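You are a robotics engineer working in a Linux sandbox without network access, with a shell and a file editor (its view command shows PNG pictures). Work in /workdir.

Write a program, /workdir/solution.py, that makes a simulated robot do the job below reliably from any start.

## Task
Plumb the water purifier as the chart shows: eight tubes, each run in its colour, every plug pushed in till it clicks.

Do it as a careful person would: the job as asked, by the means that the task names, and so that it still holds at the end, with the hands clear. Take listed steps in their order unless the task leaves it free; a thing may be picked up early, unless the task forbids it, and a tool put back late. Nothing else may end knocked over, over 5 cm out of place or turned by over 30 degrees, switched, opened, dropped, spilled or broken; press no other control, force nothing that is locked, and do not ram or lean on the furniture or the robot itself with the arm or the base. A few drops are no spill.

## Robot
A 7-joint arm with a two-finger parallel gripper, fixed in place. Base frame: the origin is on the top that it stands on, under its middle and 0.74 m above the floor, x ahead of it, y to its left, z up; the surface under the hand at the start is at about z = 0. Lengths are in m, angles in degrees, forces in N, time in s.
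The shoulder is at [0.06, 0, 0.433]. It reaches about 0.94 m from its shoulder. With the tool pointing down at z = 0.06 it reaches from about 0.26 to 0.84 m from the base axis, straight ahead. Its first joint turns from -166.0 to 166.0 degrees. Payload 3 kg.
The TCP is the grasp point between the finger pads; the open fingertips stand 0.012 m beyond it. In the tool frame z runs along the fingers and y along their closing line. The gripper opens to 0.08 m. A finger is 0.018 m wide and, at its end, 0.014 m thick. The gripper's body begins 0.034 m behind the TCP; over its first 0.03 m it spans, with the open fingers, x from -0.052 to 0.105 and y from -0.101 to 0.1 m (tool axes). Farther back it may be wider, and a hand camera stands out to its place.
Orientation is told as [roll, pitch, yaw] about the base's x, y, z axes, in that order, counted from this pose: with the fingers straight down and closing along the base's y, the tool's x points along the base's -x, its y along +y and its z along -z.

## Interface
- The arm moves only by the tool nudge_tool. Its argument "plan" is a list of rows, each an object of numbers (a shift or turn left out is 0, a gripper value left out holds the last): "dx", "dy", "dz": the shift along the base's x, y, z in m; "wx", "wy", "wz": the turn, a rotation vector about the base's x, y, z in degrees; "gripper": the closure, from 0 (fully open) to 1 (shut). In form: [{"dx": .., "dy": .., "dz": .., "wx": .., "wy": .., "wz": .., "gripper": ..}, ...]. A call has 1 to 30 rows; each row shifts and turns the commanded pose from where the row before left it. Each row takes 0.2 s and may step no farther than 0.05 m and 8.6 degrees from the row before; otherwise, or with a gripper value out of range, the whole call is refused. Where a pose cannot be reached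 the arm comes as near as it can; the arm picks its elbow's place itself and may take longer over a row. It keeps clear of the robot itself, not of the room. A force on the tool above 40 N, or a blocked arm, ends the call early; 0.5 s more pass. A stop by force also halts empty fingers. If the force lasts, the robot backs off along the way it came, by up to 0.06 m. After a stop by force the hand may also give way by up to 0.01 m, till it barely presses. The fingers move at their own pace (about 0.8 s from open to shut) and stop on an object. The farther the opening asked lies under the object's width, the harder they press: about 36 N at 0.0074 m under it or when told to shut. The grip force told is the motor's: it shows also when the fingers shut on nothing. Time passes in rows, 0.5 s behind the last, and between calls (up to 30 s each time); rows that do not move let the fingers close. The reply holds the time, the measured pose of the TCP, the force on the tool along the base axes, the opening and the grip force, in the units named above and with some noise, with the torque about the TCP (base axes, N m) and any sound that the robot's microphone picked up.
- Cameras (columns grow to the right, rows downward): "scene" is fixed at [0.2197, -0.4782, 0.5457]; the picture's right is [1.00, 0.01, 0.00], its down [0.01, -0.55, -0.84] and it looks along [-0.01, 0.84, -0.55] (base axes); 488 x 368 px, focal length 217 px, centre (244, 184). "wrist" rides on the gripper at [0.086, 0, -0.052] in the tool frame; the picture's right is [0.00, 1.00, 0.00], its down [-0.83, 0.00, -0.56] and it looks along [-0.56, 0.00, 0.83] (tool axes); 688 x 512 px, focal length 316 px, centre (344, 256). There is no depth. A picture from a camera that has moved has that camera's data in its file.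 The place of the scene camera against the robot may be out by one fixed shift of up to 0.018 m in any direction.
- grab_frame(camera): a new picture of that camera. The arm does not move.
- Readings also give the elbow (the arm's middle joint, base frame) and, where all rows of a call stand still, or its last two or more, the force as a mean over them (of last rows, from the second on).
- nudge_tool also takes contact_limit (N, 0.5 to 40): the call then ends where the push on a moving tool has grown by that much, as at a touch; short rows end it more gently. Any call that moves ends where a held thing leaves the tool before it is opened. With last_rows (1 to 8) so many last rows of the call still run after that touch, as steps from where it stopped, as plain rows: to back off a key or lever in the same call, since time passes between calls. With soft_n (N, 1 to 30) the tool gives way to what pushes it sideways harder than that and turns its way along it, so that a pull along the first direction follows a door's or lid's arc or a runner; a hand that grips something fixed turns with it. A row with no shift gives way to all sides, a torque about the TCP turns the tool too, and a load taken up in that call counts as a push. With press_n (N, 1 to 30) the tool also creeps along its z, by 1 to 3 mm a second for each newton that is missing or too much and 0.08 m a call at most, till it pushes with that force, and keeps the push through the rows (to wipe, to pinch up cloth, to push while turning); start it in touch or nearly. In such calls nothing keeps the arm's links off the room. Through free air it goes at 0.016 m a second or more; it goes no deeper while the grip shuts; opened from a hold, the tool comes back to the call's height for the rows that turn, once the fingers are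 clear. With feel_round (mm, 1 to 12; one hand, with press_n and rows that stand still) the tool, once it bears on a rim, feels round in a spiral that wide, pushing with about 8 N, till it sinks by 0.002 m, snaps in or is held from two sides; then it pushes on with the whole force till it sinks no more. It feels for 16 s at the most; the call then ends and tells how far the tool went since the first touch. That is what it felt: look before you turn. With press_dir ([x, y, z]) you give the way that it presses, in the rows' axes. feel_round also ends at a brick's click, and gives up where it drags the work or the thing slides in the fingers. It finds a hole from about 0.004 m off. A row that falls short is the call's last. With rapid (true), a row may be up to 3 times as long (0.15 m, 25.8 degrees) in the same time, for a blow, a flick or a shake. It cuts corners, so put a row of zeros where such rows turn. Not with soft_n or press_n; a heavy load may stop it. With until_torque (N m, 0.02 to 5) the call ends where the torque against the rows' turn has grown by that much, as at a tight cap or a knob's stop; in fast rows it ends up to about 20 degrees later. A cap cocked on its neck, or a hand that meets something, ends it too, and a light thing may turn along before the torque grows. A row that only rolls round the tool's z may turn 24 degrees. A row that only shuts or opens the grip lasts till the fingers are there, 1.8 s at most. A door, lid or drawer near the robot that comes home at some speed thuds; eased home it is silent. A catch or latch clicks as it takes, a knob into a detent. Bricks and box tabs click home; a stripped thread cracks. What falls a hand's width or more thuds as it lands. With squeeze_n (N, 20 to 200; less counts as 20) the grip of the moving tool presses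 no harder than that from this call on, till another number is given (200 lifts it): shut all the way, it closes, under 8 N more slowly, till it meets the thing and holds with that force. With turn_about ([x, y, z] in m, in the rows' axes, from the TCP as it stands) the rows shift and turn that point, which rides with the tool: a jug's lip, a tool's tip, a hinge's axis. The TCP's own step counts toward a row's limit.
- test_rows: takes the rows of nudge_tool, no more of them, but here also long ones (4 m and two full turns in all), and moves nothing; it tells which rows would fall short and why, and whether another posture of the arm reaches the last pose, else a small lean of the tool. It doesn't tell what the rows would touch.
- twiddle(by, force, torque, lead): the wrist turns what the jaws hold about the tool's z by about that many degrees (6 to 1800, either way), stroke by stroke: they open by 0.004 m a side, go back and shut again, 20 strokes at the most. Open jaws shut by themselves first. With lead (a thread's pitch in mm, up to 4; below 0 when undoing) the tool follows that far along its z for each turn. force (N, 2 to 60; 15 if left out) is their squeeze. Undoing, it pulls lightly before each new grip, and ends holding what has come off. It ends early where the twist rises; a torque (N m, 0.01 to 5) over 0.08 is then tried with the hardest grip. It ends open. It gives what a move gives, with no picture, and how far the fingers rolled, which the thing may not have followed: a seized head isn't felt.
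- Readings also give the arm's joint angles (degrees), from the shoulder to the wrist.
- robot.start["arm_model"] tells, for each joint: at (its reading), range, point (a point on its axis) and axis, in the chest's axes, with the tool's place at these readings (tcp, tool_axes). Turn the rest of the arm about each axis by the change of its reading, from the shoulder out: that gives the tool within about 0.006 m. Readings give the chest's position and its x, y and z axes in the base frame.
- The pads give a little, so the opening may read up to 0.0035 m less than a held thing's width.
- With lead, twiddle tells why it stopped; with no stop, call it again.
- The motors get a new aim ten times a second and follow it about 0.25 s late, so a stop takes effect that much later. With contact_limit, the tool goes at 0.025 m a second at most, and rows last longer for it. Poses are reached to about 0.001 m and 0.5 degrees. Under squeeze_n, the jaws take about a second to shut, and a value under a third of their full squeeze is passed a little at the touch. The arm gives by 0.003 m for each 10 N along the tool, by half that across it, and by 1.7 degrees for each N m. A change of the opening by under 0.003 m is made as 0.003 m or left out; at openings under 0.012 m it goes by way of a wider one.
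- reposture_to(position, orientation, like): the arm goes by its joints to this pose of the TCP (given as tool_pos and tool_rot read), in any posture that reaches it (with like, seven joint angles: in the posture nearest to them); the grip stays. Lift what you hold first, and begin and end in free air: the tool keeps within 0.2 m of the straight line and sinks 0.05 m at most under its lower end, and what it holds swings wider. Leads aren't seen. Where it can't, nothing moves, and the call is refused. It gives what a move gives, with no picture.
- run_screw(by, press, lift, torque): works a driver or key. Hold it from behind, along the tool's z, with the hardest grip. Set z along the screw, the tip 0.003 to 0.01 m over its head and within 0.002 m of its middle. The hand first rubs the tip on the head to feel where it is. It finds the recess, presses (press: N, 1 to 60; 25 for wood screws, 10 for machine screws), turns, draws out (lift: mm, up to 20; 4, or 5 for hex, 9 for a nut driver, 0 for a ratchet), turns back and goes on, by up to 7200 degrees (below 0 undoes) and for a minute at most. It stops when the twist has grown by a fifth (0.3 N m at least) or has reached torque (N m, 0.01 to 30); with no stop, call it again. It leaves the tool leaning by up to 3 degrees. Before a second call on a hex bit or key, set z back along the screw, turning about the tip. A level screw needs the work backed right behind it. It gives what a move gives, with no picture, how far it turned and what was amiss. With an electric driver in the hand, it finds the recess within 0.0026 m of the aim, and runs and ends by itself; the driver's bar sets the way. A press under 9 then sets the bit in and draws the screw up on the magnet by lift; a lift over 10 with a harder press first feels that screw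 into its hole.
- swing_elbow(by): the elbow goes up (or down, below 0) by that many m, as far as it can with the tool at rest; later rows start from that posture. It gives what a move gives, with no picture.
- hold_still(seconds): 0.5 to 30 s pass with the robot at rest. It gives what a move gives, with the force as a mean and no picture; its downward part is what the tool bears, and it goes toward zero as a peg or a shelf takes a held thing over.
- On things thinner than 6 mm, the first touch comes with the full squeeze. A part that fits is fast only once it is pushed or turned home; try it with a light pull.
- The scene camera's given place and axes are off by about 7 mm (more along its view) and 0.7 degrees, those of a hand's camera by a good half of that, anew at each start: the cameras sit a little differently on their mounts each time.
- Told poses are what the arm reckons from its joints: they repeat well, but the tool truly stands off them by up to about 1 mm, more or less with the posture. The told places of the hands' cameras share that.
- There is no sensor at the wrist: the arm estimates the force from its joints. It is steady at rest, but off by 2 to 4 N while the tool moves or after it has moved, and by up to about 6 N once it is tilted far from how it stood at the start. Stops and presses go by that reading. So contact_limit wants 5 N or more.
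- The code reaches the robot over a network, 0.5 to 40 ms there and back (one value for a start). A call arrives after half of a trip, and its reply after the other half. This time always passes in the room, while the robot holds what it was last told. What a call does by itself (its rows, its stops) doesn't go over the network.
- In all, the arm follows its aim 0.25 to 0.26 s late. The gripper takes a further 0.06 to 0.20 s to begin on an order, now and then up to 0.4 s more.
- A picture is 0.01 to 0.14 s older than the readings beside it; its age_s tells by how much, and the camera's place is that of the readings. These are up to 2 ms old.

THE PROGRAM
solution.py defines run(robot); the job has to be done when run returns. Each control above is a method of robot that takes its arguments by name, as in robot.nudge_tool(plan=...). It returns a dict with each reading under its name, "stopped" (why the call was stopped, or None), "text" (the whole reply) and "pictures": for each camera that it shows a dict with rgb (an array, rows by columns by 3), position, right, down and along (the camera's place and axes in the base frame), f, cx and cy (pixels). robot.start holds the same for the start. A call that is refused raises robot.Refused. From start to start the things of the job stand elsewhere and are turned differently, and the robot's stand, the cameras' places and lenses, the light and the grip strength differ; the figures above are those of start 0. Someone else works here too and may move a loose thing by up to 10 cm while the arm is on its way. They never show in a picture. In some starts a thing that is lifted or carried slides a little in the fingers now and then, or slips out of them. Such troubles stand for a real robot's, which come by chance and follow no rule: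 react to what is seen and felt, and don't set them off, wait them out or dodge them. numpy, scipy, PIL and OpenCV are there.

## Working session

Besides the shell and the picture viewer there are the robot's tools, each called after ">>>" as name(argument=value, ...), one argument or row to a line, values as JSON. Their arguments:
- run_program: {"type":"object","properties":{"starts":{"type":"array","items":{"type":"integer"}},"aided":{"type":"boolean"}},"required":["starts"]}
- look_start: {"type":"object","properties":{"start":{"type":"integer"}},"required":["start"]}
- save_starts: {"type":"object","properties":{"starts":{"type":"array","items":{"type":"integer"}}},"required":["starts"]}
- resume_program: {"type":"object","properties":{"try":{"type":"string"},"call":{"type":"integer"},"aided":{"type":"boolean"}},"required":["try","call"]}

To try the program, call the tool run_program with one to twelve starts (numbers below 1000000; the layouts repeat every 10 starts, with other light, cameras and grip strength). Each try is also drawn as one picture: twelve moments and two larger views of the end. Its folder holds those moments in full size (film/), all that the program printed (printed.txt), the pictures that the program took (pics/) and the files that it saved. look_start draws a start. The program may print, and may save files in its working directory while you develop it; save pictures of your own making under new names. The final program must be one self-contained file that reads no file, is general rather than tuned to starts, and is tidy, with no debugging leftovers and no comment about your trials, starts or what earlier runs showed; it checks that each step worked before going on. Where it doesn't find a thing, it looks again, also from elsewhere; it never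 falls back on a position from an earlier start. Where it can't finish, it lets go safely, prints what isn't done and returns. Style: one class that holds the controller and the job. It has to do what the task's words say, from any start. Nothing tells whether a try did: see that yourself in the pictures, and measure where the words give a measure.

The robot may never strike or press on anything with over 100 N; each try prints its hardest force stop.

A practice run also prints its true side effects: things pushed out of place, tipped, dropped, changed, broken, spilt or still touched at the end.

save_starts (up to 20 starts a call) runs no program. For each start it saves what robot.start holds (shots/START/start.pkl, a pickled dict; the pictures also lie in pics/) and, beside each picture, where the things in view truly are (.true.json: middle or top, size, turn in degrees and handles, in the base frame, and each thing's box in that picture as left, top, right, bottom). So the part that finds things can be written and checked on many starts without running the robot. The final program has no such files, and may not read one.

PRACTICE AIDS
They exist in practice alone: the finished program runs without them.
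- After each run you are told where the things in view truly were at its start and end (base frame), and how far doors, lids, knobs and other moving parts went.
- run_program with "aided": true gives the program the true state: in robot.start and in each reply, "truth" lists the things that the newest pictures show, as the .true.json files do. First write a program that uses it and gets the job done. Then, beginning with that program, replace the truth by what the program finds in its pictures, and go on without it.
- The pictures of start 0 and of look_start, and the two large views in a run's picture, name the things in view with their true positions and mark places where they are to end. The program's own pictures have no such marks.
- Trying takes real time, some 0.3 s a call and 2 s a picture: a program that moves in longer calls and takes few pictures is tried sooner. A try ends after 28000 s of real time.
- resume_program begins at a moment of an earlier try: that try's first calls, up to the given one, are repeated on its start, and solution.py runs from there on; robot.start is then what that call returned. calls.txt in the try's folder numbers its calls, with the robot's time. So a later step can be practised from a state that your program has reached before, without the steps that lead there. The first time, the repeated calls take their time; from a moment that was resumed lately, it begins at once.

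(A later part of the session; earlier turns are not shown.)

>>> run_program(
  starts=[90,91,92,93,94,95,96,97,98,99],
)

```text
start 90: the program ran to its end; ended at 2014 s after 1354 calls; force stops 0; side effects: none; picture: runs/032_start90/film.png
truly, at the start (base frame, m): red tube middle [0.541, 0.308, 0.004]; stem plug middle [0.6, 0.201, 0.008], turned -163.0 degrees; stem plug middle [0.554, 0.187, 0.008], turned -163.0 degrees; yellow tube middle [0.618, 0.4, 0.004]; stem plug middle [0.726, 0.342, 0.008], turned -129.0 degrees; stem plug middle [0.696, 0.305, 0.008], turned -129.0 degrees; yellow tube middle [0.499, 0.189, 0.004]; stem plug middle [0.581, 0.098, 0.008], turned -149.0 degrees; stem plug middle [0.54, 0.073, 0.008], turned -149.0 degrees; yellow tube middle [0.371, 0.117, 0.007]; stem plug middle [0.413, 0.004, 0.008], turned -171.0 degrees; stem plug middle [0.364, -0.007, 0.007], turned -173.0 degrees; black tube middle [0.392, 0.144, 0.005]; stem plug middle [0.486, 0.065, 0.007], turned -140.0 degrees; stem plug middle [0.457, 0.042, 0.008], turned -136.0 degrees; blue tube middle [0.688, 0.357, 0.012]
truly, at the end (base frame, m): stem plug middle [0.552, -0.005, 0.04], turned -135.0 degrees; black tube middle [0.452, 0.058, 0.023]; stem plug middle [0.484, -0.073, 0.04], turned -135.0 degrees; blue tube middle [0.317, -0.076, 0.027]; stem plug middle [0.45, -0.107, 0.04], turned -135.0 degrees; stem plug middle [0.348, -0.209, 0.04], turned -135.0 degrees; blue tube middle [0.284, -0.111, 0.022]; stem plug middle [0.416, -0.141, 0.04], turned -135.0 degrees; stem plug middle [0.314, -0.243, 0.04], turned -135.0 degrees; blue tube middle [0.371, -0.029, 0.026]; stem plug middle [0.518, -0.039, 0.04], turned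 -135.0 degrees; stem plug middle [0.382, -0.175, 0.04], turned -135.0 degrees
END 16 2014.2 204

start 91: the program ran to its end; ended at 3230 s after 2082 calls; force stops 0; side effects: none; picture: runs/032_start91/film.png
truly, at the start (base frame, m): red tube middle [0.232, 0.42, 0.004]; stem plug middle [0.33, 0.487, 0.008], turned -67.0 degrees; stem plug middle [0.344, 0.466, 0.008], turned -59.0 degrees; yellow tube middle [0.199, 0.514, 0.011]; stem plug middle [0.221, 0.629, 0.008], turned 176.0 degrees; stem plug middle [0.263, 0.614, 0.016], turned 141.0 degrees; yellow tube middle [0.183, 0.346, 0.006]; stem plug middle [0.286, 0.405, 0.008], turned 124.0 degrees; stem plug middle [0.3, 0.324, 0.01], turned 76.0 degrees; yellow tube middle [0.133, 0.214, 0.004]; stem plug middle [0.248, 0.253, 0.008], turned -82.0 degrees; stem plug middle [0.255, 0.211, 0.008], turned -82.0 degrees; black tube middle [0.195, 0.268, 0.005]; stem plug middle [0.317, 0.289, 0.008], turned -96.0 degrees; stem plug middle [0.312, 0.241, 0.008], turned -95.0 degrees; blue tube middle [0.165, 0.589, 0.006]
truly, at the end (base frame, m): red tube middle [0.276, 0.62, 0.024]; stem plug middle [0.394, 0.67, 0.04], turned -90.0 degrees; stem plug middle [0.394, 0.574, 0.04], turned -90.0 degrees; yellow tube middle [0.279, 0.455, 0.028]; stem plug middle [0.394, 0.382, 0.04], turned 89.0 degrees; stem plug middle [0.394, 0.526, 0.04], turned 90.0 degrees; yellow tube middle [0.284, 0.527, 0.026]; stem plug middle [0.394, 0.43, 0.04], turned 90.0 degrees; stem plug middle [0.394, 0.622, 0.04], turned 90.0 degrees; yellow tube middle [0.284, 0.38, 0.023]; stem plug middle [0.394, 0.478, 0.04], turned -89.0 degrees; black tube middle [0.279, 0.257, 0.022]; stem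 plug middle [0.394, 0.19, 0.04], turned -90.0 degrees; blue tube middle [0.284, 0.142, 0.023]; stem plug middle [0.394, 0.238, 0.04], turned -90.0 degrees; stem plug middle [0.394, 0.046, 0.04], turned -90.0 degrees
END 16 3229.4 580

start 92: the program ran to its end; ended at 2469 s after 1733 calls; force stops 5, the hardest at 48 N; side effects: none; picture: runs/032_start92/film.png
truly, at the start (base frame, m): red tube middle [0.59, 0.333, 0.004]; stem plug middle [0.657, 0.23, 0.008], turned -159.0 degrees; stem plug middle [0.612, 0.213, 0.008], turned -158.0 degrees; yellow tube middle [0.568, 0.471, 0.004]; stem plug middle [0.652, 0.386, 0.014], turned -145.0 degrees; stem plug middle [0.639, 0.373, 0.008], turned -135.0 degrees; yellow tube middle [0.463, 0.295, 0.006]; stem plug middle [0.571, 0.251, 0.011], turned 75.0 degrees; stem plug middle [0.557, 0.222, 0.008], turned 47.0 degrees; yellow tube middle [0.324, 0.2, 0.004]; stem plug middle [0.397, 0.102, 0.008], turned -155.0 degrees; stem plug middle [0.354, 0.081, 0.008], turned -155.0 degrees; black tube middle [0.449, 0.2, 0.004]; stem plug middle [0.526, 0.104, 0.008], turned -154.0 degrees; stem plug middle [0.483, 0.082, 0.008], turned -151.0 degrees; blue tube middle [0.663, 0.428, 0.004]
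truly, at the end (base frame, m): red tube middle [0.716, 0.391, 0.027]; stem plug middle [0.823, 0.337, 0.04], turned -135.0 degrees; stem plug middle [0.755, 0.269, 0.04], turned -135.0 degrees; yellow tube middle [0.642, 0.313, 0.025]; stem plug middle [0.789, 0.303, 0.04], turned -134.0 degrees; stem plug middle [0.653, 0.167, 0.04], turned -136.0 degrees; yellow tube middle [0.542, 0.212, 0.025]; stem plug middle [0.687, 0.201, 0.04], turned 45.0 degrees; yellow tube middle [0.588, 0.265, 0.022]; stem plug middle [0.721, 0.235, 0.04], turned -134.0 degrees; black tube middle [0.45, 0.127, 0.029]; stem plug middle [0.484, -0.003, 0.04], turned -135.0 degrees; blue tube middle [0.317, -0.006, 0.023]; stem plug middle [0.45, -0.037, 0.04], turned -135.0 degrees; stem plug middle [0.348, -0.138, 0.04], turned -135.0 degrees; blue tube middle [0.284, -0.04, 0.022]
END 16 2469.2 277

start 93: the program ran to its end; ended at 3263 s after 2133 calls; force stops 0; side effects: ro yellow tube a is still touched; ro yellow tube is still touched; picture: runs/032_start93/film.png
truly, at the start (base frame, m): red tube middle [0.419, 0.211, 0.004]; stem plug middle [0.527, 0.153, 0.008], turned -130.0 degrees; stem plug middle [0.497, 0.116, 0.008], turned -129.0 degrees; yellow tube middle [0.567, 0.271, 0.009]; stem plug middle [0.688, 0.269, 0.007], turned -97.0 degrees; stem plug middle [0.686, 0.254, 0.008], turned -90.0 degrees; yellow tube middle [0.409, 0.114, 0.004]; stem plug middle [0.507, 0.04, 0.008], turned -138.0 degrees; stem plug middle [0.472, 0.008, 0.008], turned -138.0 degrees; yellow tube middle [0.272, -0.01, 0.004]; stem plug middle [0.361, -0.094, 0.008], turned -144.0 degrees; stem plug middle [0.323, -0.122, 0.008], turned -144.0 degrees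; black tube middle [0.339, 0.034, 0.004]; stem plug middle [0.446, -0.025, 0.008], turned -130.0 degrees; stem plug middle [0.415, -0.062, 0.008], turned -130.0 degrees; blue tube middle [0.557, 0.287, 0.009]
truly, at the end (base frame, m): red tube middle [0.384, 0.407, 0.004]; yellow tube middle [0.552, 0.148, 0.02]; stem plug middle [0.585, 0.175, 0.017], turned 81.0 degrees; yellow tube middle [0.469, 0.068, 0.026]; yellow tube middle [0.053, -0.24, 0.004]; stem plug middle [0.159, -0.311, 0.008], turned -137.0 degrees; stem plug middle [0.08, -0.367, 0.008], turned -157.0 degrees; black tube middle [0.382, -0.012, 0.026]; blue tube middle [0.3, -0.1, 0.026]; stem plug middle [0.311, -0.246, 0.04], turned -135.0 degrees; blue tube middle [0.212, -0.181, 0.024]; stem plug middle [0.345, -0.212, 0.04], turned -135.0 degrees; stem plug middle [0.243, -0.314, 0.04], turned -136.0 degrees; blue tube middle [0.248, -0.147, 0.022]; stem plug middle [0.379, -0.178, 0.04], turned -135.0 degrees; stem plug middle [0.277, -0.28, 0.04], turned -135.0 degrees
END 11 3262.8 837

start 94: the program ran to its end; ended at 2194 s after 1502 calls; force stops 1, the hardest at 40 N; side effects: none; picture: runs/032_start94/film.png
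truly, at the start (base frame, m): red tube middle [0.52, 0.312, 0.005]; stem plug middle [0.591, 0.213, 0.008], turned -155.0 degrees; stem plug middle [0.557, 0.198, 0.014], turned -151.0 degrees; yellow tube middle [0.583, 0.403, 0.004]; stem plug middle [0.703, 0.377, 0.008], turned -113.0 degrees; stem plug middle [0.684, 0.333, 0.008], turned -113.0 degrees; yellow tube middle [0.442, 0.206, 0.006]; stem plug middle [0.511, 0.112, 0.008], turned -155.0 degrees; stem plug middle [0.501, 0.098, 0.007], turned -142.0 degrees; yellow tube middle [0.348, 0.173, 0.004]; stem plug middle [0.425, 0.078, 0.008], turned -152.0 degrees; stem plug middle [0.383, 0.055, 0.008], turned -152.0 degrees; black tube middle [0.425, 0.104, 0.005]; stem plug middle [0.526, 0.031, 0.008], turned -144.0 degrees; stem plug middle [0.487, 0.003, 0.008], turned -144.0 degrees; blue tube middle [0.514, 0.211, 0.006]
truly, at the end (base frame, m): red tube middle [0.705, 0.315, 0.022]; yellow tube middle [0.588, 0.194, 0.022]; yellow tube middle [0.643, 0.242, 0.024]; yellow tube middle [0.541, 0.139, 0.023]; black tube middle [0.447, 0.051, 0.025]; stem plug middle [0.484, -0.073, 0.04], turned -136.0 degrees; blue tube middle [0.372, -0.029, 0.028]; stem plug middle [0.382, -0.175, 0.04], turned 44.0 degrees; stem plug middle [0.517, -0.039, 0.04], turned 45.0 degrees; blue tube middle [0.284, -0.111, 0.022]; stem plug middle [0.314, -0.243, 0.04], turned -135.0 degrees; blue tube middle [0.318, -0.076, 0.024]; stem plug middle [0.45, -0.107, 0.04], turned -135.0 degrees; stem plug middle [0.348, -0.209, 0.04], turned -135.0 degrees
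END 16 2194.1 264

start 95: the program ran to its end; ended at 2096 s after 1601 calls; force stops 0; side effects: none; picture: runs/032_start95/film.png
truly, at the start (base frame, m): red tube middle [0.257, -0.044, 0.004]; stem plug middle [0.356, 0.027, 0.008], turned -66.0 degrees; stem plug middle [0.369, -0.002, 0.008], turned -57.0 degrees; yellow tube middle [0.205, 0.084, 0.004]; stem plug middle [0.248, 0.199, 0.008], turned -32.0 degrees; stem plug middle [0.289, 0.173, 0.008], turned -32.0 degrees; yellow tube middle [0.345, -0.022, 0.005]; stem plug middle [0.455, 0.033, 0.007], turned -75.0 degrees; stem plug middle [0.467, -0.014, 0.007], turned -74.0 degrees; yellow tube middle [0.445, -0.241, 0.004]; stem plug middle [0.533, -0.155, 0.008], turned -57.0 degrees; stem plug middle [0.559, -0.196, 0.008], turned -57.0 degrees; black tube middle [0.503, -0.178, 0.01]; stem plug middle [0.53, -0.06, 0.008], turned -29.0 degrees; stem plug middle [0.572, -0.083, 0.008], turned -28.0 degrees; blue tube middle [0.307, 0.004, 0.012]
truly, at the end (base frame, m): red tube middle [0.255, 0.137, 0.023]; stem plug middle [0.3, 0.257, 0.04], turned -45.0 degrees; stem plug middle [0.368, 0.189, 0.04], turned -45.0 degrees; yellow tube middle [0.372, 0.023, 0.022]; stem plug middle [0.402, 0.155, 0.04], turned -45.0 degrees; stem plug middle [0.503, 0.054, 0.04], turned -45.0 degrees; yellow tube middle [0.426, -0.025, 0.023]; stem plug middle [0.436, 0.121, 0.04], turned -45.0 degrees; yellow tube middle [0.325, 0.077, 0.023]; stem plug middle [0.334, 0.223, 0.04], turned -45.0 degrees; stem plug middle [0.469, 0.088, 0.04], turned -46.0 degrees; black tube middle [0.513, -0.116, 0.023]; stem plug middle [0.639, -0.082, 0.04], turned -45.0 degrees; blue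 tube middle [0.595, -0.195, 0.029]; stem plug middle [0.605, -0.048, 0.04], turned -45.0 degrees; stem plug middle [0.741, -0.184, 0.04], turned -45.0 degrees
END 16 2096.0 249

start 96: the program ran to its end; ended at 3986 s after 2560 calls; force stops 8, the hardest at 40 N; side effects: none; picture: runs/032_start96/film.png
truly, at the start (base frame, m): red tube middle [0.483, 0.146, 0.005]; stem plug middle [0.596, 0.091, 0.007], turned -125.0 degrees; stem plug middle [0.563, 0.061, 0.007], turned -123.0 degrees; yellow tube middle [0.623, 0.329, 0.004]; stem plug middle [0.712, 0.245, 0.008], turned -144.0 degrees; stem plug middle [0.673, 0.217, 0.008], turned -144.0 degrees; yellow tube middle [0.352, 0.036, 0.006]; stem plug middle [0.465, 0.023, 0.012], turned 93.0 degrees; stem plug middle [0.466, -0.001, 0.01], turned 63.0 degrees; yellow tube middle [0.38, -0.145, 0.083]; stem plug middle [0.326, -0.069, 0.014], turned 40.0 degrees; stem plug middle [0.306, -0.083, 0.015], turned 63.0 degrees; black tube middle [0.297, -0.033, 0.007]; stem plug middle [0.414, -0.052, 0.008], turned 87.0 degrees; stem plug middle [0.404, -0.083, 0.01], turned 58.0 degrees; blue tube middle [0.456, 0.233, 0.004]
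truly, at the end (base frame, m): yellow tube middle [0.517, 0.123, 0.023]; stem plug middle [0.65, 0.094, 0.04], turned -135.0 degrees; stem plug middle [0.549, -0.008, 0.04], turned -135.0 degrees; yellow tube middle [0.47, 0.069, 0.025]; stem plug middle [0.616, 0.06, 0.04], turned 45.0 degrees; yellow tube middle [0.496, 0.147, 0.017]; stem plug middle [0.583, 0.026, 0.04], turned 45.0 degrees; stem plug middle [0.622, 0.202, 0.008], turned 89.0 degrees; black tube middle [0.38, -0.013, 0.026]; stem plug middle [0.515, -0.042, 0.04], turned -135.0 degrees; blue tube middle [0.3, -0.101, 0.026]; leaflet middle [0.74, -0.301, 0.133], turned 45.0 degrees
END 13 3985.8 826

start 97: the program ran to its end; ended at 2102 s after 1448 calls; force stops 0; side effects: none; picture: runs/032_start97/film.png
truly, at the start (base frame, m): red tube middle [0.494, 0.268, 0.004]; stem plug middle [0.6, 0.204, 0.008], turned -132.0 degrees; stem plug middle [0.566, 0.17, 0.008], turned -132.0 degrees; yellow tube middle [0.675, 0.353, 0.004]; stem plug middle [0.792, 0.317, 0.008], turned -118.0 degrees; stem plug middle [0.769, 0.275, 0.008], turned -118.0 degrees; yellow tube middle [0.486, 0.155, 0.004]; stem plug middle [0.59, 0.09, 0.008], turned -133.0 degrees; stem plug middle [0.558, 0.055, 0.008], turned -133.0 degrees; yellow tube middle [0.304, 0.058, 0.006]; stem plug middle [0.391, -0.023, 0.008], turned -144.0 degrees; stem plug middle [0.372, -0.044, 0.008], turned -136.0 degrees; black tube middle [0.363, 0.093, 0.007]; stem plug middle [0.484, 0.067, 0.007], turned -112.0 degrees; stem plug middle [0.464, 0.029, 0.007], turned -110.0 degrees; blue tube middle [0.557, 0.324, 0.004]
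truly, at the end (base frame, m): red tube middle [0.704, 0.314, 0.024]; yellow tube middle [0.588, 0.194, 0.022]; yellow tube middle [0.541, 0.14, 0.023]; yellow tube middle [0.642, 0.242, 0.024]; black tube middle [0.452, 0.058, 0.023]; stem plug middle [0.484, -0.073, 0.04], turned -135.0 degrees; blue tube middle [0.371, -0.03, 0.024]; stem plug middle [0.517, -0.039, 0.04], turned -135.0 degrees; stem plug middle [0.382, -0.175, 0.04], turned -135.0 degrees; blue tube middle [0.284, -0.111, 0.022]; stem plug middle [0.416, -0.141, 0.04], turned -135.0 degrees; stem plug middle [0.314, -0.243, 0.04], turned -135.0 degrees; blue tube middle [0.318, -0.077, 0.023]; stem plug middle [0.45, -0.107, 0.04], turned -135.0 degrees; stem plug middle [0.348, -0.209, 0.04], turned -135.0 degrees
END 16 2101.8 214

start 98: the program ran to its end; ended at 3136 s after 2020 calls; force stops 0; side effects: none; picture: runs/032_start98/film.png
truly, at the start (base frame, m): red tube middle [0.526, 0.355, 0.004]; stem plug middle [0.621, 0.276, 0.008], turned -140.0 degrees; stem plug middle [0.584, 0.248, 0.008], turned -141.0 degrees; yellow tube middle [0.538, 0.488, 0.004]; stem plug middle [0.65, 0.425, 0.008], turned -135.0 degrees; stem plug middle [0.569, 0.362, 0.008], turned -152.0 degrees; yellow tube middle [0.486, 0.263, 0.004]; stem plug middle [0.585, 0.191, 0.008], turned -137.0 degrees; stem plug middle [0.55, 0.158, 0.008], turned -137.0 degrees; yellow tube middle [0.347, 0.084, 0.004]; stem plug middle [0.445, 0.013, 0.008], turned -138.0 degrees; stem plug middle [0.413, -0.022, 0.008], turned -138.0 degrees; black tube middle [0.322, 0.174, 0.006]; stem plug middle [0.441, 0.147, 0.007], turned -115.0 degrees; stem plug middle [0.422, 0.102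, 0.008], turned -115.0 degrees; blue tube middle [0.625, 0.435, 0.011]
truly, at the end (base frame, m): red tube middle [0.711, 0.389, 0.024]; stem plug middle [0.755, 0.269, 0.04], turned -135.0 degrees; yellow tube middle [0.643, 0.313, 0.024]; stem plug middle [0.789, 0.303, 0.04], turned -135.0 degrees; stem plug middle [0.653, 0.167, 0.04], turned -135.0 degrees; yellow tube middle [0.541, 0.21, 0.023]; stem plug middle [0.687, 0.201, 0.04], turned -135.0 degrees; stem plug middle [0.552, 0.065, 0.04], turned -136.0 degrees; yellow tube middle [0.589, 0.266, 0.022]; stem plug middle [0.721, 0.235, 0.04], turned -135.0 degrees; stem plug middle [0.619, 0.133, 0.04], turned -135.0 degrees; black tube middle [0.458, 0.13, 0.024]; stem plug middle [0.585, 0.099, 0.04], turned -135.0 degrees; stem plug middle [0.484, -0.003, 0.04], turned -135.0 degrees; blue tube middle [0.372, 0.041, 0.027]; stem plug middle [0.382, -0.104, 0.04], turned 45.0 degrees
END 16 3136.4 608

start 99: the program ran to its end; ended at 3512 s after 2390 calls; force stops 0; side effects: ro blue tube a is still touched; ro blue tube is still touched; picture: runs/032_start99/film.png
truly, at the start (base frame, m): red tube middle [0.227, 0.272, 0.004]; stem plug middle [0.349, 0.267, 0.008], turned -104.0 degrees; stem plug middle [0.338, 0.22, 0.008], turned -104.0 degrees; yellow tube middle [0.235, 0.516, 0.004]; stem plug middle [0.357, 0.526, 0.008], turned -97.0 degrees; stem plug middle [0.352, 0.478, 0.008], turned -97.0 degrees; yellow tube middle [0.218, 0.162, 0.004]; stem plug middle [0.339, 0.18, 0.008], turned -93.0 degrees; stem plug middle [0.337, 0.132, 0.008], turned -93.0 degrees; yellow tube middle [0.233, -0.023, 0.004]; stem plug middle [0.355, -0.019, 0.008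], turned -100.0 degrees; stem plug middle [0.347, -0.066, 0.008], turned -100.0 degrees; black tube middle [0.23, 0.072, 0.004]; stem plug middle [0.352, 0.09, 0.008], turned -93.0 degrees; stem plug middle [0.349, 0.042, 0.008], turned -93.0 degrees; blue tube middle [0.229, 0.398, 0.004]
truly, at the end (base frame, m): yellow tube middle [0.218, 0.162, 0.004]; stem plug middle [0.339, 0.18, 0.008], turned -93.0 degrees; stem plug middle [0.337, 0.132, 0.008], turned -93.0 degrees; yellow tube middle [0.177, -0.295, 0.004]; stem plug middle [0.294, -0.245, 0.008], turned -81.0 degrees; stem plug middle [0.299, -0.344, 0.008], turned -101.0 degrees; black tube middle [0.229, 0.084, 0.004]; stem plug middle [0.348, 0.111, 0.008], turned -86.0 degrees; stem plug middle [0.347, 0.093, 0.008], turned -75.0 degrees; blue tube middle [0.25, -0.088, 0.017]; stem plug middle [0.307, 0.048, 0.014], turned -54.0 degrees; stem plug middle [0.394, -0.154, 0.04], turned -90.0 degrees; blue tube middle [0.279, -0.127, 0.023]; stem plug middle [0.394, -0.058, 0.04], turned -89.0 degrees; stem plug middle [0.394, -0.202, 0.04], turned -91.0 degrees; blue tube middle [0.285, -0.156, 0.022]
END 5 3512.0 363
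```

```bash
cd /workdir; python3 lg.py '032_start99' | cut -c1-210
```

```text
##### 032_start99 steps 47 refused 3
34 blu-15 PARK blu -84,-231,8,31° st8 g0.3 to -70,-365 0.1 0.38 1
83 blu-15 @-96,-429,8,-13° H S19,-8,1 S19,-8,1 e no(-0.1,10.1,-14.2) OK
158 blu=12 @-20,-254,8,37° g1.51/-30/22 L S30,-13,6 S22,-10,2 S21,-10,2 e OK
215 blu-14 PARK yel -53,-175,8,-9° st8 g0.2 to -100,-460 0.3 0.38 1
265 blu-14 @-155,-338,7,-10° H S15,-8,3 |T the plug does not sit well in the hand
325 blu-14 PARK blu -92,-306,34,-8° st116 g1.8 to -70,-510 0.9 0.32 1
371 blu-14 @-69,-509,8,-4° H S21,-10,4 |T the plug does not sit well in the hand
433 blu-11 PARK blu -90,-302,32,-7° st116 g1.9 to -70,-490 0.8 0.32 1
479 blu-14 @-50,270,9,2° H S14,-9,-2 |T the plug does not sit well in the hand
542 blu-14 @-92,-304,33,-9° PARK blu -91,-303,33,-9° st44 g2.2 to -70,230 0.4 0.36 1
608 blu-14 @-68,230,8,2° H S17,-9,4 |T the plug does not sit well in the hand
673 blu-14 @-73,-493,8,-7° g0.55/0/22 H S15,-9,-2 |T the plug does not sit well in the hand
738 blu-14 c5 |T no way was found to move the tube
753 blu-14 PARK blu -92,-303,27,-9° st8 g2.7 to -100,230 0.4 0.38 1
808 blu-14 @-74,-247,10,3° g1.41/0/22 L S12,-8,-5 |T the plug does not sit well in the hand
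851 blu-14 @-95,230,9,-23° H S16,-8,4 S18,-8,5 e no(-4.6,9.7,-7.9) OK
932 blu=11 c13 MOVE -105,-161,9,51° st116 g3.6 to -60,-272 0 3.7 0.5
971 blu=11 @-33,-254,9,5° L S27,-10,3 S22,-9,2 e OK
1026 blu-13 PARK blu -85,-229,9,10° st71 g1.6 to -70,-490 0.3 0.34 1 |T the fingers closed to 0.0 m
1054 blu-13 PARK blu -83,-239,10,9° st44 g1.1 to -70,230 0.3 0.36 1
1116 blu-13 PARK blu -102,298,8,50° st8 g0.3 to -70,200 0.3 0.38 1
1165 blu-13 PARK blu -175,128,7,-119° st8 g0.4 to -100,275 0.3 0.38 1
1236 blu-13 PARK blu -98,278,11,-6° st8 g0.9 to -100,305 0.3 0.38 1 |T it slipped out of the fingers
1263 blu-13 PARK blu -94,277,10,-4° st44 g0.9 to -70,335 0.4 0.36 1
1309 blu-13 @-74,338,9,10° g1.04/10/22 H S20,-10,-2 |T the plug does not sit well in the hand
1388 blu-13 @-96,-261,11,-5° g1.44/0/21 L S18,-2,-5 S18,-8,-10 |T the plug does not sit well in the hand
1438 blu-13 PARK blu -90,-261,15,9° st8 g0.5 to -100,260 0.4 0.38 1
1496 blu-13 @-101,263,9,3° H S21,-2,-1 S19,-9,-5 S17,-9,-5 e OK
1582 blu=9 @-23,-132,8,13° g2.03/-10/22 L S20,-8,5 |T the plug does not sit well in the hand
1626 blu=9 MOVE -21,-86,8,32° st53 g1.2 to -90,-114 40 0.5 1
1664 blu=9 @-26,-93,8,31° g2.28/-20/22 |T something was under the hand
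1695 blu=9 MOVE -26,-92,8,31° st89 g1.4 to -60,-104 20 1.6 1
1730 blu=9 MOVE -52,-87,8,36° st62 g1.0 to -90,-114 40 1.5 1
1767 blu=9 MOVE -29,-89,8,33° st44 g1.1 to -105,-94 40 1.7 1
1805 blu=9 @-96,-83,8,50° L S20,-10,-0 |T the plug does not sit well in the hand
1856 blu=9 @-86,-57,8,52° g0.54/10/26 L S22,-12,-2 |T the plug does not sit well in the hand
1905 blu=9 @-93,-54,8,55° g0.52/0/22 L S17,-10,0 |T the plug does not sit well in the hand
1953 blu=9 MOVE -91,-52,11,58° st44 g0.9 to -75,-84 20 0.6 1
1993 blu=9 @-79,-61,8,50° L S27,-11,-0 |T the plug does not sit well in the hand
2041 blu=9 @-21,-83,8,32° g0.93/-20/22 L S13,-8,0 |T the plug does not sit well in the hand
2085 blu=9 @-92,-52,9,56° L S14,-14,17 |T the plug does not sit well in the hand
2134 blu=9 MOVE -90,-55,8,54° st44 g0.8 to -60,-104 20 1.4 1
2173 blu=9 @-53,-89,8,37° L S18,-9,1 |T the plug does not sit well in the hand
2218 blu=9 @-90,-54,8,53° L S22,-11,-5 S9,-9,-6 |T the plug does not sit well in the hand
2272 blu=9 MOVE -21,-100,8,26° st62 g2.0 to -75,-84 20 1.6 1 |T2 a move fell short
2315 blu=9 @-84,-56,8,53° L S24,-10,1 |T the plug does not sit well in the hand
2366 blu=9 @-22,-93,8,28° g0.64/-20/22 L S22,-10,0 |T the plug does not sit well in the hand
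```

```bash
cd /workdir && python3 lg.py '032_start93' | cut -c1-190
```

```text
##### 032_start93 steps 50 refused 0
49 blu-15 |T no way was found to move the tube
""94 blu-15 @-62,-377,9,24° H S19,-8,1 e no(-0.0,10.6,-13.7) OK
161 blu=12 @-55,-243,8,34° L S19,-8,1 e OK
207 blu-11 PARK blu -141,-214,9,-16° st8 g3.0 to -100,-415 0.3 0.38 1
257 blu-11 @-100,-416,10,1° H S19,-7,4 e no(-2.4,11.5,-7.6) OK
328 blu=14 @-95,-295,11,-50° |T the port is out of reach
357 blu=14 @-99,-303,13,-53° |T the port is out of reach
388 blu=14 MOVE -105,-307,10,-52° st8 g0.4 to -75,-298 -20 0.1 1
423 blu=14 MOVE -81,-312,9,-41° st8 g0.6 to -60,-278 -0 0.5 1
461 blu=14 @-60,-295,10,-32° |T the port is out of reach
492 blu=14 @-61,-296,9,-33° |T the port is out of reach
522 blu=14 MOVE -61,-296,9,-33° st44 g0.8 to -75,-298 -20 1.1 1
555 blu=14 @-88,-324,10,-47° g0.73/0/21 |T the port is out of reach
584 blu=14 MOVE -89,-325,9,-49° st44 g1.2 to -60,-278 -0 1.5 1
619 blu=14 @-67,-310,11,-38° |T the port is out of reach
647 blu=14 MOVE -68,-311,10,-37° st8 g0.8 to -75,-298 -20 2.1 1
680 blu=14 @-71,-306,10,-37° |T the port is out of reach
710 blu=14 @-72,-307,11,-37° |T the port is out of reach
741 blu=14 MOVE -72,-308,11,-38° st8 g1.6 to -60,-278 -20 3.1 1
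774 blu=14 MOVE -58,-294,10,-31° st44 g1.0 to -75,-298 -20 3.1 1
806 blu=14 @-89,-323,10,-48° |T the port is out of reach
835 blu=14 @-90,-324,9,-48° g0.97/0/21 |T the port is out of reach
864 blu=14 MOVE -90,-323,9,-48° st44 g1.4 to -60,-278 -20 4.1 1
898 blu=14 @-69,-298,10,-37° |T the port is out of reach
928 blu=14 MOVE -70,-298,9,-38° st8 g0.8 to -105,-218 -40 4.3 1
962 blu=14 @-53,-267,8,-33° g1.84/10/22 |T the port is out of reach
991 blu=14 @-47,-270,8,-29° g0.57/10/22 Lr8 S19,-8,1 e OK
1043 blu-13 PARK yel -94,353,9,44° st116 g1.9 to -70,360 0.3 0.32 1
1094 blu-13 PARK yel -77,-117,9,-13° st8 g0.2 to -70,-415 0.3 0.38 1
1144 blu-13 PARK blu -49,299,8,23° st44 g1.1 to -100,285 0.3 0.36 1
1187 blu-13 PARK blu -101,285,8,-2° st44 g0.7 to -70,285 0.3 0.36 1
1232 blu-13 PARK blu -71,284,8,-2° st44 g0.7 to -290,275 0.8 0.36 1
1290 blu-13 PARK blu -290,273,9,-4° st44 g0.7 to -270,265 0.9 0.36 1
1339 blu-13 @-272,234,8,2° g1.74/0/22 H S19,-8,1 e OK
1407 blu=9 @-68,-126,8,37° g1.83/0/22 L S19,-8,0 e OK
1460 bla-10 PARK bla -67,-12,8,4° st8 g0.2 to -100,285 0.2 0.38 1
1507 bla-10 PARK bla -99,283,8,-3° st8 g0.2 to -70,285 0.2 0.38 1
1551 bla-10 PARK bla -71,279,9,-3° st8 g0.1 to -290,275 0.7 0.38 1
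1605 bla-10 @-329,174,9,-32° H S17,-8,1 e no(-0.7,10.8,-10.5) OK
1681 bla=7 @-65,8,8,39° g1.43/0/22 L S21,-8,1 e OK
1733 yel-8 PARK red -135,171,8,6° st8 g0.1 to -290,275 0.5 0.38 1
1787 yel-8 PARK yel -70,77,8,-3° st8 g0.1 to -70,135 0.1 0.38 1
1834 yel-8 @-93,30,8,-26° g0.61/-10/22 H S19,-7,4 e no(-2.6,10.9,-9.5) OK
1901 yel=4 @-70,108,8,43° L S19,-8,0 x e OK
1957 yel-6 @-74,356,8,-2° H S20,-9,1 e OK
2021 yel=3 MOVE -23,66,8,14° st89 g1.6 to -90,212 20 0 1
2061 yel=3 @-101,189,10,73° MOVE -101,189,9,74° st89 g2.5 to -120,212 20 0.2 1
2106 yel=3 MOVE -361,116,9,-154° st8 g0.2 to -105,232 20 0.3 1
```

```bash
cd /workdir && grep -h '^sight' runs/032_start99/log.txt | head -24 | cut -c1-150; ls runs/032_start99/sight_* | head -30 | tr '\n' ' '; ls t*.py | xargs grep -l find_grip
```

```text
sight [-0.4  0.2 -0.7] [1.  0.5] [18.8  2.2 -8.5 -0.1  1.1] [0.7 0.8 1.  0.6] diff [ 0.4  2.2 -0.4 -0.1  0.3]
sight [-0.1  0.9 -0.8] [0.8 0.6] [18.8  3.  -8.3  0.2  1.3] [0.9 0.8 0.9 1. ] diff [0.  0.7 0.2 0.3 0.2]
sight [-0.9  0.1 -0.3] [0.9 0.5 0.7] [ 29.9   1.2 -12.8   0.3   5.7] [0.6 0.  0.1 0.3] diff [ 6.   1.2 -2.8  0.3  5.1]
sight [-0.8  0.  -0.4] [1.  0.3 0.6] [ 22.5   2.5 -10.2   0.1   2.2] [0.9 0.8 1.  1. ] diff [-7.4  1.4  2.6 -0.2 -3.5]
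sight [-0.8  0.4 -0.4] [1.  0.4 0.6] [ 21.3   3.2 -10.3   0.4   2.1] [0.9 0.6 0.9 1. ] diff [-1.2  0.7 -0.   0.2 -0.1]
sight [-1.1  0.2 -0.6] [1.  0.5 0.4] [14.6  2.2 -7.9  0.4  3.1] [0.4 0.4 0.4 0.6] diff [-3.   2.2  0.3  0.4  2.4]
sight [-1.  -0.1 -0.1] [1.  0.4 0.4] [ 21.    1.  -10.    0.5   4.2] [0.3 0.  0.1 0.3] diff [ 3.   1.  -1.6  0.5  3.2]
sight [-0.6  0.3 -0.6] [1.  0.4 0.3] [13.5  1.2 -8.6 -0.2 -2.5] [0.2 0.2 0.2 0.2] diff [-3.9  1.2 -1.3 -0.2 -9.3]
sight [-1.3 -0.3 -0.4] [1.  0.4 0.4] [17.4  1.2 -8.7  0.9  4.4] [0.3 0.1 0.3 0.4] diff [-0.9  1.2 -0.7  0.9  2.3]
sight [-0.7  0.3 -0.7] [1.  0.5 0.4] [15.2  1.9 -9.2  0.4 -2. ] [0.2 0.3 0.3 0.4] diff [-2.   1.9 -0.5  0.4 -2.7]
sight [-1.1  0.3 -0.8] [1.  0.4 0.3] [12.1  1.2 -7.9 -0.8 -4.7] [0.3 0.1 0.2 0.2] diff [-6.   1.2 -0.4 -0.8 -3.6]
sight [-1.   0.2 -0.4] [1.  0.4 0.3] [15.8  2.2 -7.5  0.   3.7] [0.5 0.6 0.2 0.4] diff [-2.1  2.2  0.7  0.   3.2]
sight [-1.   0.2 -0.4] [1.  0.4 0.3] [18.4  2.8 -7.6  0.4  5. ] [0.8 0.8 1.  1. ] diff [ 2.6  0.5 -0.2  0.4  1.4]
sight [-1.1 -0.  -0.4] [0.9 0.5 0.5] [ 27.    1.4 -10.3   0.2   2.6] [0.5 0.2 0.3 0.3] diff [ 7.8  1.4 -1.2  0.2  2.6]
sight [-0.9  0.2  0.1] [0.9 0.5 0.3] [21.8  2.7 -8.9 -0.2  2.3] [0.8 0.8 1.  1. ] diff [-5.2  1.3  1.3 -0.5 -0.3]
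sight [ 0.7 -0.4 -0.3] [0.7 0.1 0.5] [19.7  0.9 -9.9  0.4 -1.9] [0.3 0.1 0.1 0.3] diff [ 1.1  0.9 -0.6  0.4 -1. ]
sight [-1.6 -0.3 -0.2] [0.9 0.2 0.7] [17.6  0.6 -1.8 -1.7 -4.6] [0.6 0.1 0.1 0.7] diff [-0.6  0.6  7.2 -1.7  2.8]
sight [-0.1 -0.2 -0.7] [0.9 0.1 0.4] [17.7  2.5 -8.4  0.2 -9.6] [0.9 0.4 0.2 0.8] diff [ 0.1  1.9 -6.6  1.8 -4.9]
sight [ 0.4 -0.2 -0.9] [0.8 0.1 0.7] [21.4  0.7 -2.2 -0.8 -1.4] [0.6 0.1 0.2 0.4] diff [ 3.1  0.7  6.9 -0.8  3.9]
sight [ 0.1 -0.4 -0.6] [1.  0.  0.3] [18.7  2.5 -9.  -0.1 -5.3] [0.9 0.1 0.4 1. ] diff [-2.7  1.8 -6.7  0.8 -3.9]
sight [-0.8  0.1 -0.8] [1.  0.1 0.4] [17.2  2.7 -9.   0.1 -5.4] [0.9 0.3 0.8 1. ] diff [-1.5  0.2 -0.1  0.2 -0.1]
sight [-0.9 -0.1 -0.6] [0.9 0.4 0.6] [20.   1.7 -8.1  0.6  5.4] [0.4 0.4 0.2 0.5] diff [ 2.   1.7 -1.2  0.6 -0.1]
sight [-0.8  0.1 -0.3] [1.  0.4 0.5] [ 20.1   0.6 -10.5   0.2  -0.5] [0.4 0.1 0.2 0.2] diff [  1.9   0.6  -4.2   0.2 -11.6]
sight [-0.9 -0.  -0.6] [0.8 0.5 0.7] [ 21.8   0.9 -11.6   0.1  -1.8] [0.4 0.2 0.2 0.4] diff [ 4.5  0.9 -4.1  0.1 -9.5]
runs/032_start99/sight_0119.pkl runs/032_start99/sight_0125.pkl runs/032_start99/sight_0180.pkl runs/032_start99/sight_0186.pkl runs/032_start99/sight_0192.pkl runs/032_start99/sight_0304.pkl runs/032_start99/sight_0412.pkl runs/032_start99/sight_0521.pkl runs/032_start99/sight_0652.pkl runs/032_start99/sight_0717.pkl runs/032_start99/sight_0830.pkl runs/032_start99/sight_0894.pkl runs/032_start99/sight_0900.pkl runs/032_start99/sight_0993.pkl runs/032_start99/sight_0999.pkl runs/032_start99/sight_1363.pkl runs/032_start99/sight_1411.pkl runs/032_start99/sight_1417.pkl runs/032_start99/sight_1543.pkl runs/032_start99/sight_1549.pkl runs/032_start99/sight_1555.pkl runs/032_start99/sight_1603.pkl runs/032_start99/sight_1833.pkl runs/032_start99/sight_1882.pkl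 runs/032_start99/sight_1931.pkl runs/032_start99/sight_2019.pkl runs/032_start99/sight_2062.pkl runs/032_start99/sight_2112.pkl runs/032_start99/sight_2196.pkl runs/032_start99/sight_2245.pkl t5.py
t5b.py
t6.py
```

```bash
cd /workdir && grep -h '^study\|^frame\|^search' runs/032_start99/log.txt | cut -c1-170; for r in runs/03[02]_start*; do echo -n "$r "; python3 - $r <<'E'
import sys,re,numpy as np
L=open(sys.argv[1]+'/log.txt').read().split('\n')
ys=[];zs=[];n=0
for l in L:
    if l.startswith('sight'):
        g=[np.array(x.split(),float) for x in re.findall(r'\[([^\]]*)\]',l)]; n+=1
        if g[3][0]>.6 and g[3][3]>.6: ys.append(g[2][1]); zs.append(g[2][[0,2]])
print(n,len(ys),'y',np.median(ys).round(1),np.std(ys).round(2),'x,z',np.median(zs,0),'studies',[(l.split()[2],l.split()[3]) for l in L if l.startswith('study')][-5:])
E
done
```

```text
study 7.5 0 0 0 [ 2.5  3.5  4.5  5.5  6.5  7.5  8.5  9.5 10.5 11.5 12.5]
study 12.5 -13 5 0 [ 8.5  9.5 10.5 11.5 12.5 13.5 14.5 15.5 16.5 17.5]
study 5.5 0 -25 0 []
study 5.5 0 25 0 [2.5 3.5 4.5 5.5 6.5 7.5 8.5]
frame [ 0.4    0.112 -0.   ] 0.06039914506508047 [ 0.001 -0.001  0.002 -0.001  0.002 -0.001] 21.6
runs/030_start80 17 16 y 0.1 0.2 x,z [19.6  -8.45] studies [('-13', '5'), ('1', '5'), ('0', '-25'), ('0', '25'), ('0', '25')]
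runs/030_start81 16 16 y -0.1 0.16 x,z [20.45 -8.55] studies [('-13', '5'), ('1', '5'), ('0', '-25'), ('0', '25'), ('0', '25')]
runs/030_start82 15 13 y 0.2 0.12 x,z [19.8 -8.1] studies [('-13', '5'), ('1', '5'), ('0', '-25'), ('0', '25'), ('0', '25')]
runs/030_start83 1 1 y 0.8 0.0 x,z [20.  -7.4] studies [('1', '5'), ('-16', '5'), ('0', '-25'), ('0', '25'), ('0', '25')]
runs/030_start84 16 15 y -1.1 0.19 x,z [20.5 -8.4] studies [('-13', '5'), ('1', '5'), ('0', '-25'), ('0', '25'), ('0', '25')]
runs/030_start85 6 6 y 0.1 0.12 x,z [20.75 -7.8 ] studies [('-13', '5'), ('1', '5'), ('0', '-25'), ('0', '25'), ('0', '25')]
runs/030_start86 1 1 y -0.1 0.0 x,z [18.9 -8.4] studies [('-13', '5'), ('1', '5'), ('0', '-25'), ('0', '25'), ('0', '25')]
runs/030_start87 19 19 y -0.7 0.18 x,z [20.4 -8.5] studies [('-13', '5'), ('1', '5'), ('0', '-25'), ('0', '25'), ('0', '25')]
runs/030_start88 18 17 y -0.4 0.16 x,z [21.3 -8.9] studies [('-13', '5'), ('1', '5'), ('0', '-25'), ('0', '25'), ('0', '25')]
runs/030_start89 16 15 y -1.0 0.17 x,z [19.5 -7.8] studies [('0', '0'), ('-13', '5'), ('0', '-25'), ('0', '25')]
runs/032_start90 16 16 y -0.6 0.18 x,z [20.25 -8.05] studies [('-13', '5'), ('1', '5'), ('0', '-25'), ('0', '25'), ('0', '25')]
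runs/032_start91 17 16 y 0.0 0.13 x,z [19.7 -8.1] studies [('12', '5'), ('0', '-25'), ('-35', '5'), ('0', '25'), ('0', '25')]
runs/032_start92 20 16 y 0.6 0.19 x,z [19.7  -8.05] studies [('-13', '5'), ('1', '5'), ('0', '-25'), ('0', '25'), ('0', '25')]
runs/032_start93 11 11 y -0.3 0.13 x,z [19.3 -7.9] studies [('-13', '5'), ('1', '5'), ('0', '-25'), ('0', '25'), ('0', '25')]
runs/032_start94 17 17 y 1.3 0.24 x,z [19.5 -8.2] studies [('-13', '5'), ('1', '5'), ('0', '-25'), ('0', '25'), ('0', '25')]
runs/032_start95 16 16 y 0.2 0.18 x,z [19.75 -8.35] studies [('-13', '5'), ('1', '5'), ('0', '-25'), ('0', '25'), ('0', '25')]
runs/032_start96 14 14 y -0.2 0.15 x,z [21.15 -9.1 ] studies [('0', '0'), ('-13', '5'), ('0', '-25'), ('0', '25'), ('0', '25')]
runs/032_start97 16 16 y -0.4 0.16 x,z [19.75 -8.35] studies [('-13', '5'), ('1', '5'), ('0', '-25'), ('0', '25'), ('0', '25')]
runs/032_start98 16 16 y -0.2 0.18 x,z [19.4  -8.35] studies [('-16', '5'), ('12', '5'), ('0', '-25'), ('0', '25'), ('0', '25')]
runs/032_start99 33 8 y 2.7 0.24 x,z [18.75 -8.95] studies [('0', '0'), ('-13', '5'), ('0', '-25'), ('0', '25')]
```

```bash
cd /workdir && for s in 90 91 95 96; do grep -h '^study' runs/032_start$s/log.txt | cut -c1-150; echo; done; cat fake.py; cat t16.py
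```

```text
study 7.5 0 0 0 [ 2.5  3.5  4.5  5.5  6.5  7.5  8.5  9.5 10.5 11.5 12.5]
study 12.5 -13 5 0 [ 8.5  9.5 10.5 11.5 12.5 13.5 14.5 15.5]
study 2.5 1 5 0 [0.5 1.5 2.5 3.5 4.5 5.5 6.5]
study 6.5 0 -25 0 []
study 6.5 0 25 0 [1.5 2.5 3.5 4.5 5.5 6.5 7.5 8.5 9.5]
study 6.5 0 25 0 [ 3.5  4.5  5.5  6.5  7.5  8.5  9.5 10.5 11.5]

study 7.5 0 0 0 [ 2.5  3.5  4.5  5.5  6.5  7.5  8.5  9.5 10.5 11.5]
study 11.5 -13 5 0 [ 7.5  8.5  9.5 10.5 11.5]
study 2.5 1 5 0 [-1.5 -0.5  0.5  1.5  2.5  3.5  4.5  5.5  6.5]
study 11.5 -16 5 8 [ 7.5  8.5  9.5 10.5 11.5]
study -1.5 12 5 0 [-3.5 -2.5 -1.5 -0.5  0.5  1.5  2.5]
study 0.5 0 -25 0 []
study 0.5 -35 5 0 [-3.5 -2.5 -1.5 -0.5  0.5  1.5  2.5  3.5  6.5  7.5]
study 0.5 0 25 0 [-3.5 -2.5 -1.5 -0.5  0.5  1.5  2.5  3.5]
study 0.5 0 25 0 [-2.5 -1.5 -0.5  0.5  1.5  2.5  3.5  4.5  5.5]

study 7.5 0 0 0 [ 2.5  3.5  4.5  5.5  6.5  7.5  8.5  9.5 10.5 11.5 12.5]
study 12.5 -13 5 0 [ 8.5  9.5 10.5 11.5 12.5 13.5 14.5]
study 2.5 1 5 0 [-0.5  0.5  1.5  2.5  3.5  4.5  5.5  6.5]
study 8.5 0 -25 0 []
study 8.5 0 25 0 [ 3.5  4.5  5.5  6.5  7.5  8.5  9.5 10.5 11.5]
study 8.5 0 25 0 [ 5.5  6.5  7.5  8.5  9.5 10.5 11.5 12.5 13.5]

study 7.5 0 0 0 [ 2.5  3.5  4.5  5.5  6.5  7.5  8.5  9.5 10.5 11.5 12.5]
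study 12.5 -13 5 0 [ 8.5  9.5 10.5 11.5 12.5 14.5 15.5 16.5 17.5]
study 6.5 0 -25 0 []
study 6.5 0 25 0 [2.5 3.5 4.5 5.5 6.5 7.5 8.5 9.5]
study 6.5 0 25 0 [ 3.5  4.5  5.5  6.5  7.5  8.5  9.5 10.5 11.5]

from dv import *
import dv
LAY={0:(-45,.40,.41),1:(0,.40,.31),2:(-45,.35,.46),3:(-45,.40,.31),4:(-45,.4,.41),5:(45,.40,-.39),6:(-45,.40,.31),7:(-45,.4,.41),8:(-45,.35,.46),9:(0,.40,.11)}
class Fake:
    class Refused(Exception): pass
    def __init__(s,i,lay=None):
        s.start=pickle.load(open(f'/workdir/shots/{i}/start.pkl','rb')); s.K=Plumber(s); s.q=s.K.joints; s.p=s.K.place; s.R=s.K.tool; s.n=0
        y,d,c=lay or LAY[i]; s.A=turn(Z,y); s.o=s.A@[d,c,0]; s.T=Plumber(s); s.T.axes,s.T.origin=s.A,s.o; s.minclear=1; s.log=[]; s.tp,s.tR=s.p,s.R
    def rep(s):
        t,R,_,_=s.K.forward(s.q[None]); s.n+=1; s.tp,s.tR=t[0],R[0]
        return {'stopped':None,'text':'','tool_pos':t[0],'tool_rot':Rotation.from_matrix(R[0]@DOWN).as_euler('xyz',degrees=True),'joint angles':s.q,'force':[0,0,0],'t':s.n}
    def mv(s,q):
        t,R,_,_=s.K.forward(s.q+(q-s.q)*np.linspace(0,1,6)[:,None])
        c=min(s.T.hand_clearance((a-s.o)@s.A,s.A.T@r,.04) for a,r in zip(t,R)); s.minclear=min(s.minclear,c); s.q=q
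    def nudge_tool(s,plan,**k):
        for r in plan:
            s.p=s.p+[r.get(a,0) for a in('dx','dy','dz')]; s.R=turn(np.array([r.get(a,0) for a in('wx','wy','wz')]),1)@s.R
            s.mv(s.K.solve(s.p,s.R,[s.q],10)[0][0])
        return s.rep()
    def reposture_to(s,position,orientation,like):
        s.p=np.array(position); s.R=Rotation.from_euler('xyz',orientation,degrees=True).as_matrix()@DOWN; s.mv(np.array(like)); s.log.append(like); return s.rep()
    def grab_frame(s,camera):
        R=s.tR; return {'pictures':{'wrist':dict(rgb=np.zeros((8,8,3),np.uint8),f=316.,cx=344,cy=256,position=s.tp+R@CAMERA,right=R@Y,down=R@unit(np.array([-.83,0,-.56])),along=R@unit(SIGHT))}}
def setup(i,lay=None,k0=6):
    F=Fake(i,lay); P=Plumber(F)
    dv.find_row=lambda v:(3,F.o+F.A@port_place(k0),bearing(F.A[:,0]))
    def fr(view,e,reach):
        T=(port_place(np.arange(16))@F.A.T+F.o-P.origin)@P.axes; j=np.linalg.norm(T-e,axis=1).argmin(); uv=project(view,T[j])
        return T[j] if np.linalg.norm(T[j]-e)<reach and 20<uv[0]<668 and 20<uv[1]<340 else None
    dv.find_ring=fr
    return F,P
if __name__=='__main__':
  for i,lay in [(i,None) for i in (0,1,2,3,5,6,9)]+[(5,(45,.4,-.31)),(5,(0,.4,-.31)),(5,(45,.35,-.46)),(9,(0,.35,.21))]:
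    for k0 in (4,11):
        F,P=setup(i,lay,k0); t=time.time(); L=[]; lk=P.look; P.look=lambda:(L.append(1),lk())[1]
        try:
            P.spot_purifier(); P.take_side(); P.calibrate(); n=len(L); V=P.survey_views(np.linspace(.36,-.36,5))
            print(i,lay,k0,'cal views',n,'surv',len(V),'calls',F.n,'clear %.3f'%F.minclear,'err',np.linalg.norm(P.origin-F.o).round(4),'%.1fs'%(time.time()-t))
        except Trouble as e: print(i,lay,k0,e)
# offline: park to the back strip and bring from it
from fake import *
Plumber.note=lambda s,*a:OUT.append(a)
rng=np.random.default_rng(0)
class F2(Fake):
    def rep(s):
        r=Fake.rep(s); r['grip_width']=.013; s.J4=max(getattr(s,'J4',0),s.q[3]); return r
import fake; fake.Fake=F2
def tube(x,y,yaw=0,col='yellow'):
    a=np.linspace(0,np.pi,9)[1:-1]; leg=np.arange(18)*.009
    c=np.vstack([np.c_[-COLLET-leg,0*leg],np.c_[-COLLET-.153-.03*np.sin(a),.03-.03*np.cos(a)],np.c_[-COLLET-leg[::-1],0*leg+.06]])
    c=np.c_[c,np.full(len(c),.003)]@turn(Z,yaw).T+[x,y,0]
    A=new_plug(col,np.r_[x,y,.0075,yaw,0],1); B=new_plug(col,np.r_[turn(Z,yaw)@[0,.06,.0075]+[x,y,0],yaw,0],1)
    A.mate,B.mate,A.course,B.course=B,A,c,c[::-1]; return A,B
Plumber.close_on=lambda s,g:s.slide_to(g.place,g.tool)
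for i in map(int,sys.argv[1:]):
    OUT=[]; F,P=setup(i,None,6); P.spot_purifier(); P.unfold(); P.calibrate(); print('layout',i)
    fill=[p for y in np.arange(-.55,.5,.09) for p in tube(-.07,y)]
    for y0,port in ((-.4,8),(-.28,14),(-.14,6),(.1,2),(.35,5)):
        P.withdraw(); P.travel(np.r_[-.11,np.clip(y0,-.36,.36),.21],aim(0,-22)); P.trail=P.trail[-1:]
        A,B=tube(rng.uniform(-.13,-.06),y0,rng.uniform(-25,25)); t=time.time(); n=F.n; F.minclear=1
        run=next(r for r in CHART if r[1]==port); A.colour=run[0]
        spots=P.parking_spots(fill+[A,B],A,[run],None); t1=time.time()-t
        try: P.park([A,B],A,spots); o=OUT[-1]; r=f'park st{o[4]} to {o[8].round(2)} top{o[12]} sh{o[13]}'
        except Trouble as e: print(y0,e,[s[1][:2] for s in spots],round(time.time()-t)); continue
        r+=f' n{F.n-n} c{F.minclear*1e3:.0f} t{t1:.1f}/{time.time()-t:.0f}'
        P.withdraw(); P.travel(np.r_[-.11,0,.21],aim(0,-22)); t=time.time()
        A,B=tube(*o[8],rng.uniform(-15,15)); g,st,_=next(P.reachable(P.plug_grasps([A,B],A)),(None,)*3)
        if not g: print(y0,r,'nopick'); continue
        P.follow(st); P.slide_to(g.place); F.minclear=1; n=F.n
        try: P.bring(GOOD_GRIP,A,port,port_y(port)+.13); r+=f' | bring {OUT[-1][1]}/{OUT[-1][3]} n{F.n-n} c{F.minclear*1e3:.0f}'; P.nudge(.03*X)
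        except Trouble as e: r+=str(e)
        print(y0,r,f't{time.time()-t:.0f}',flush=True)
```

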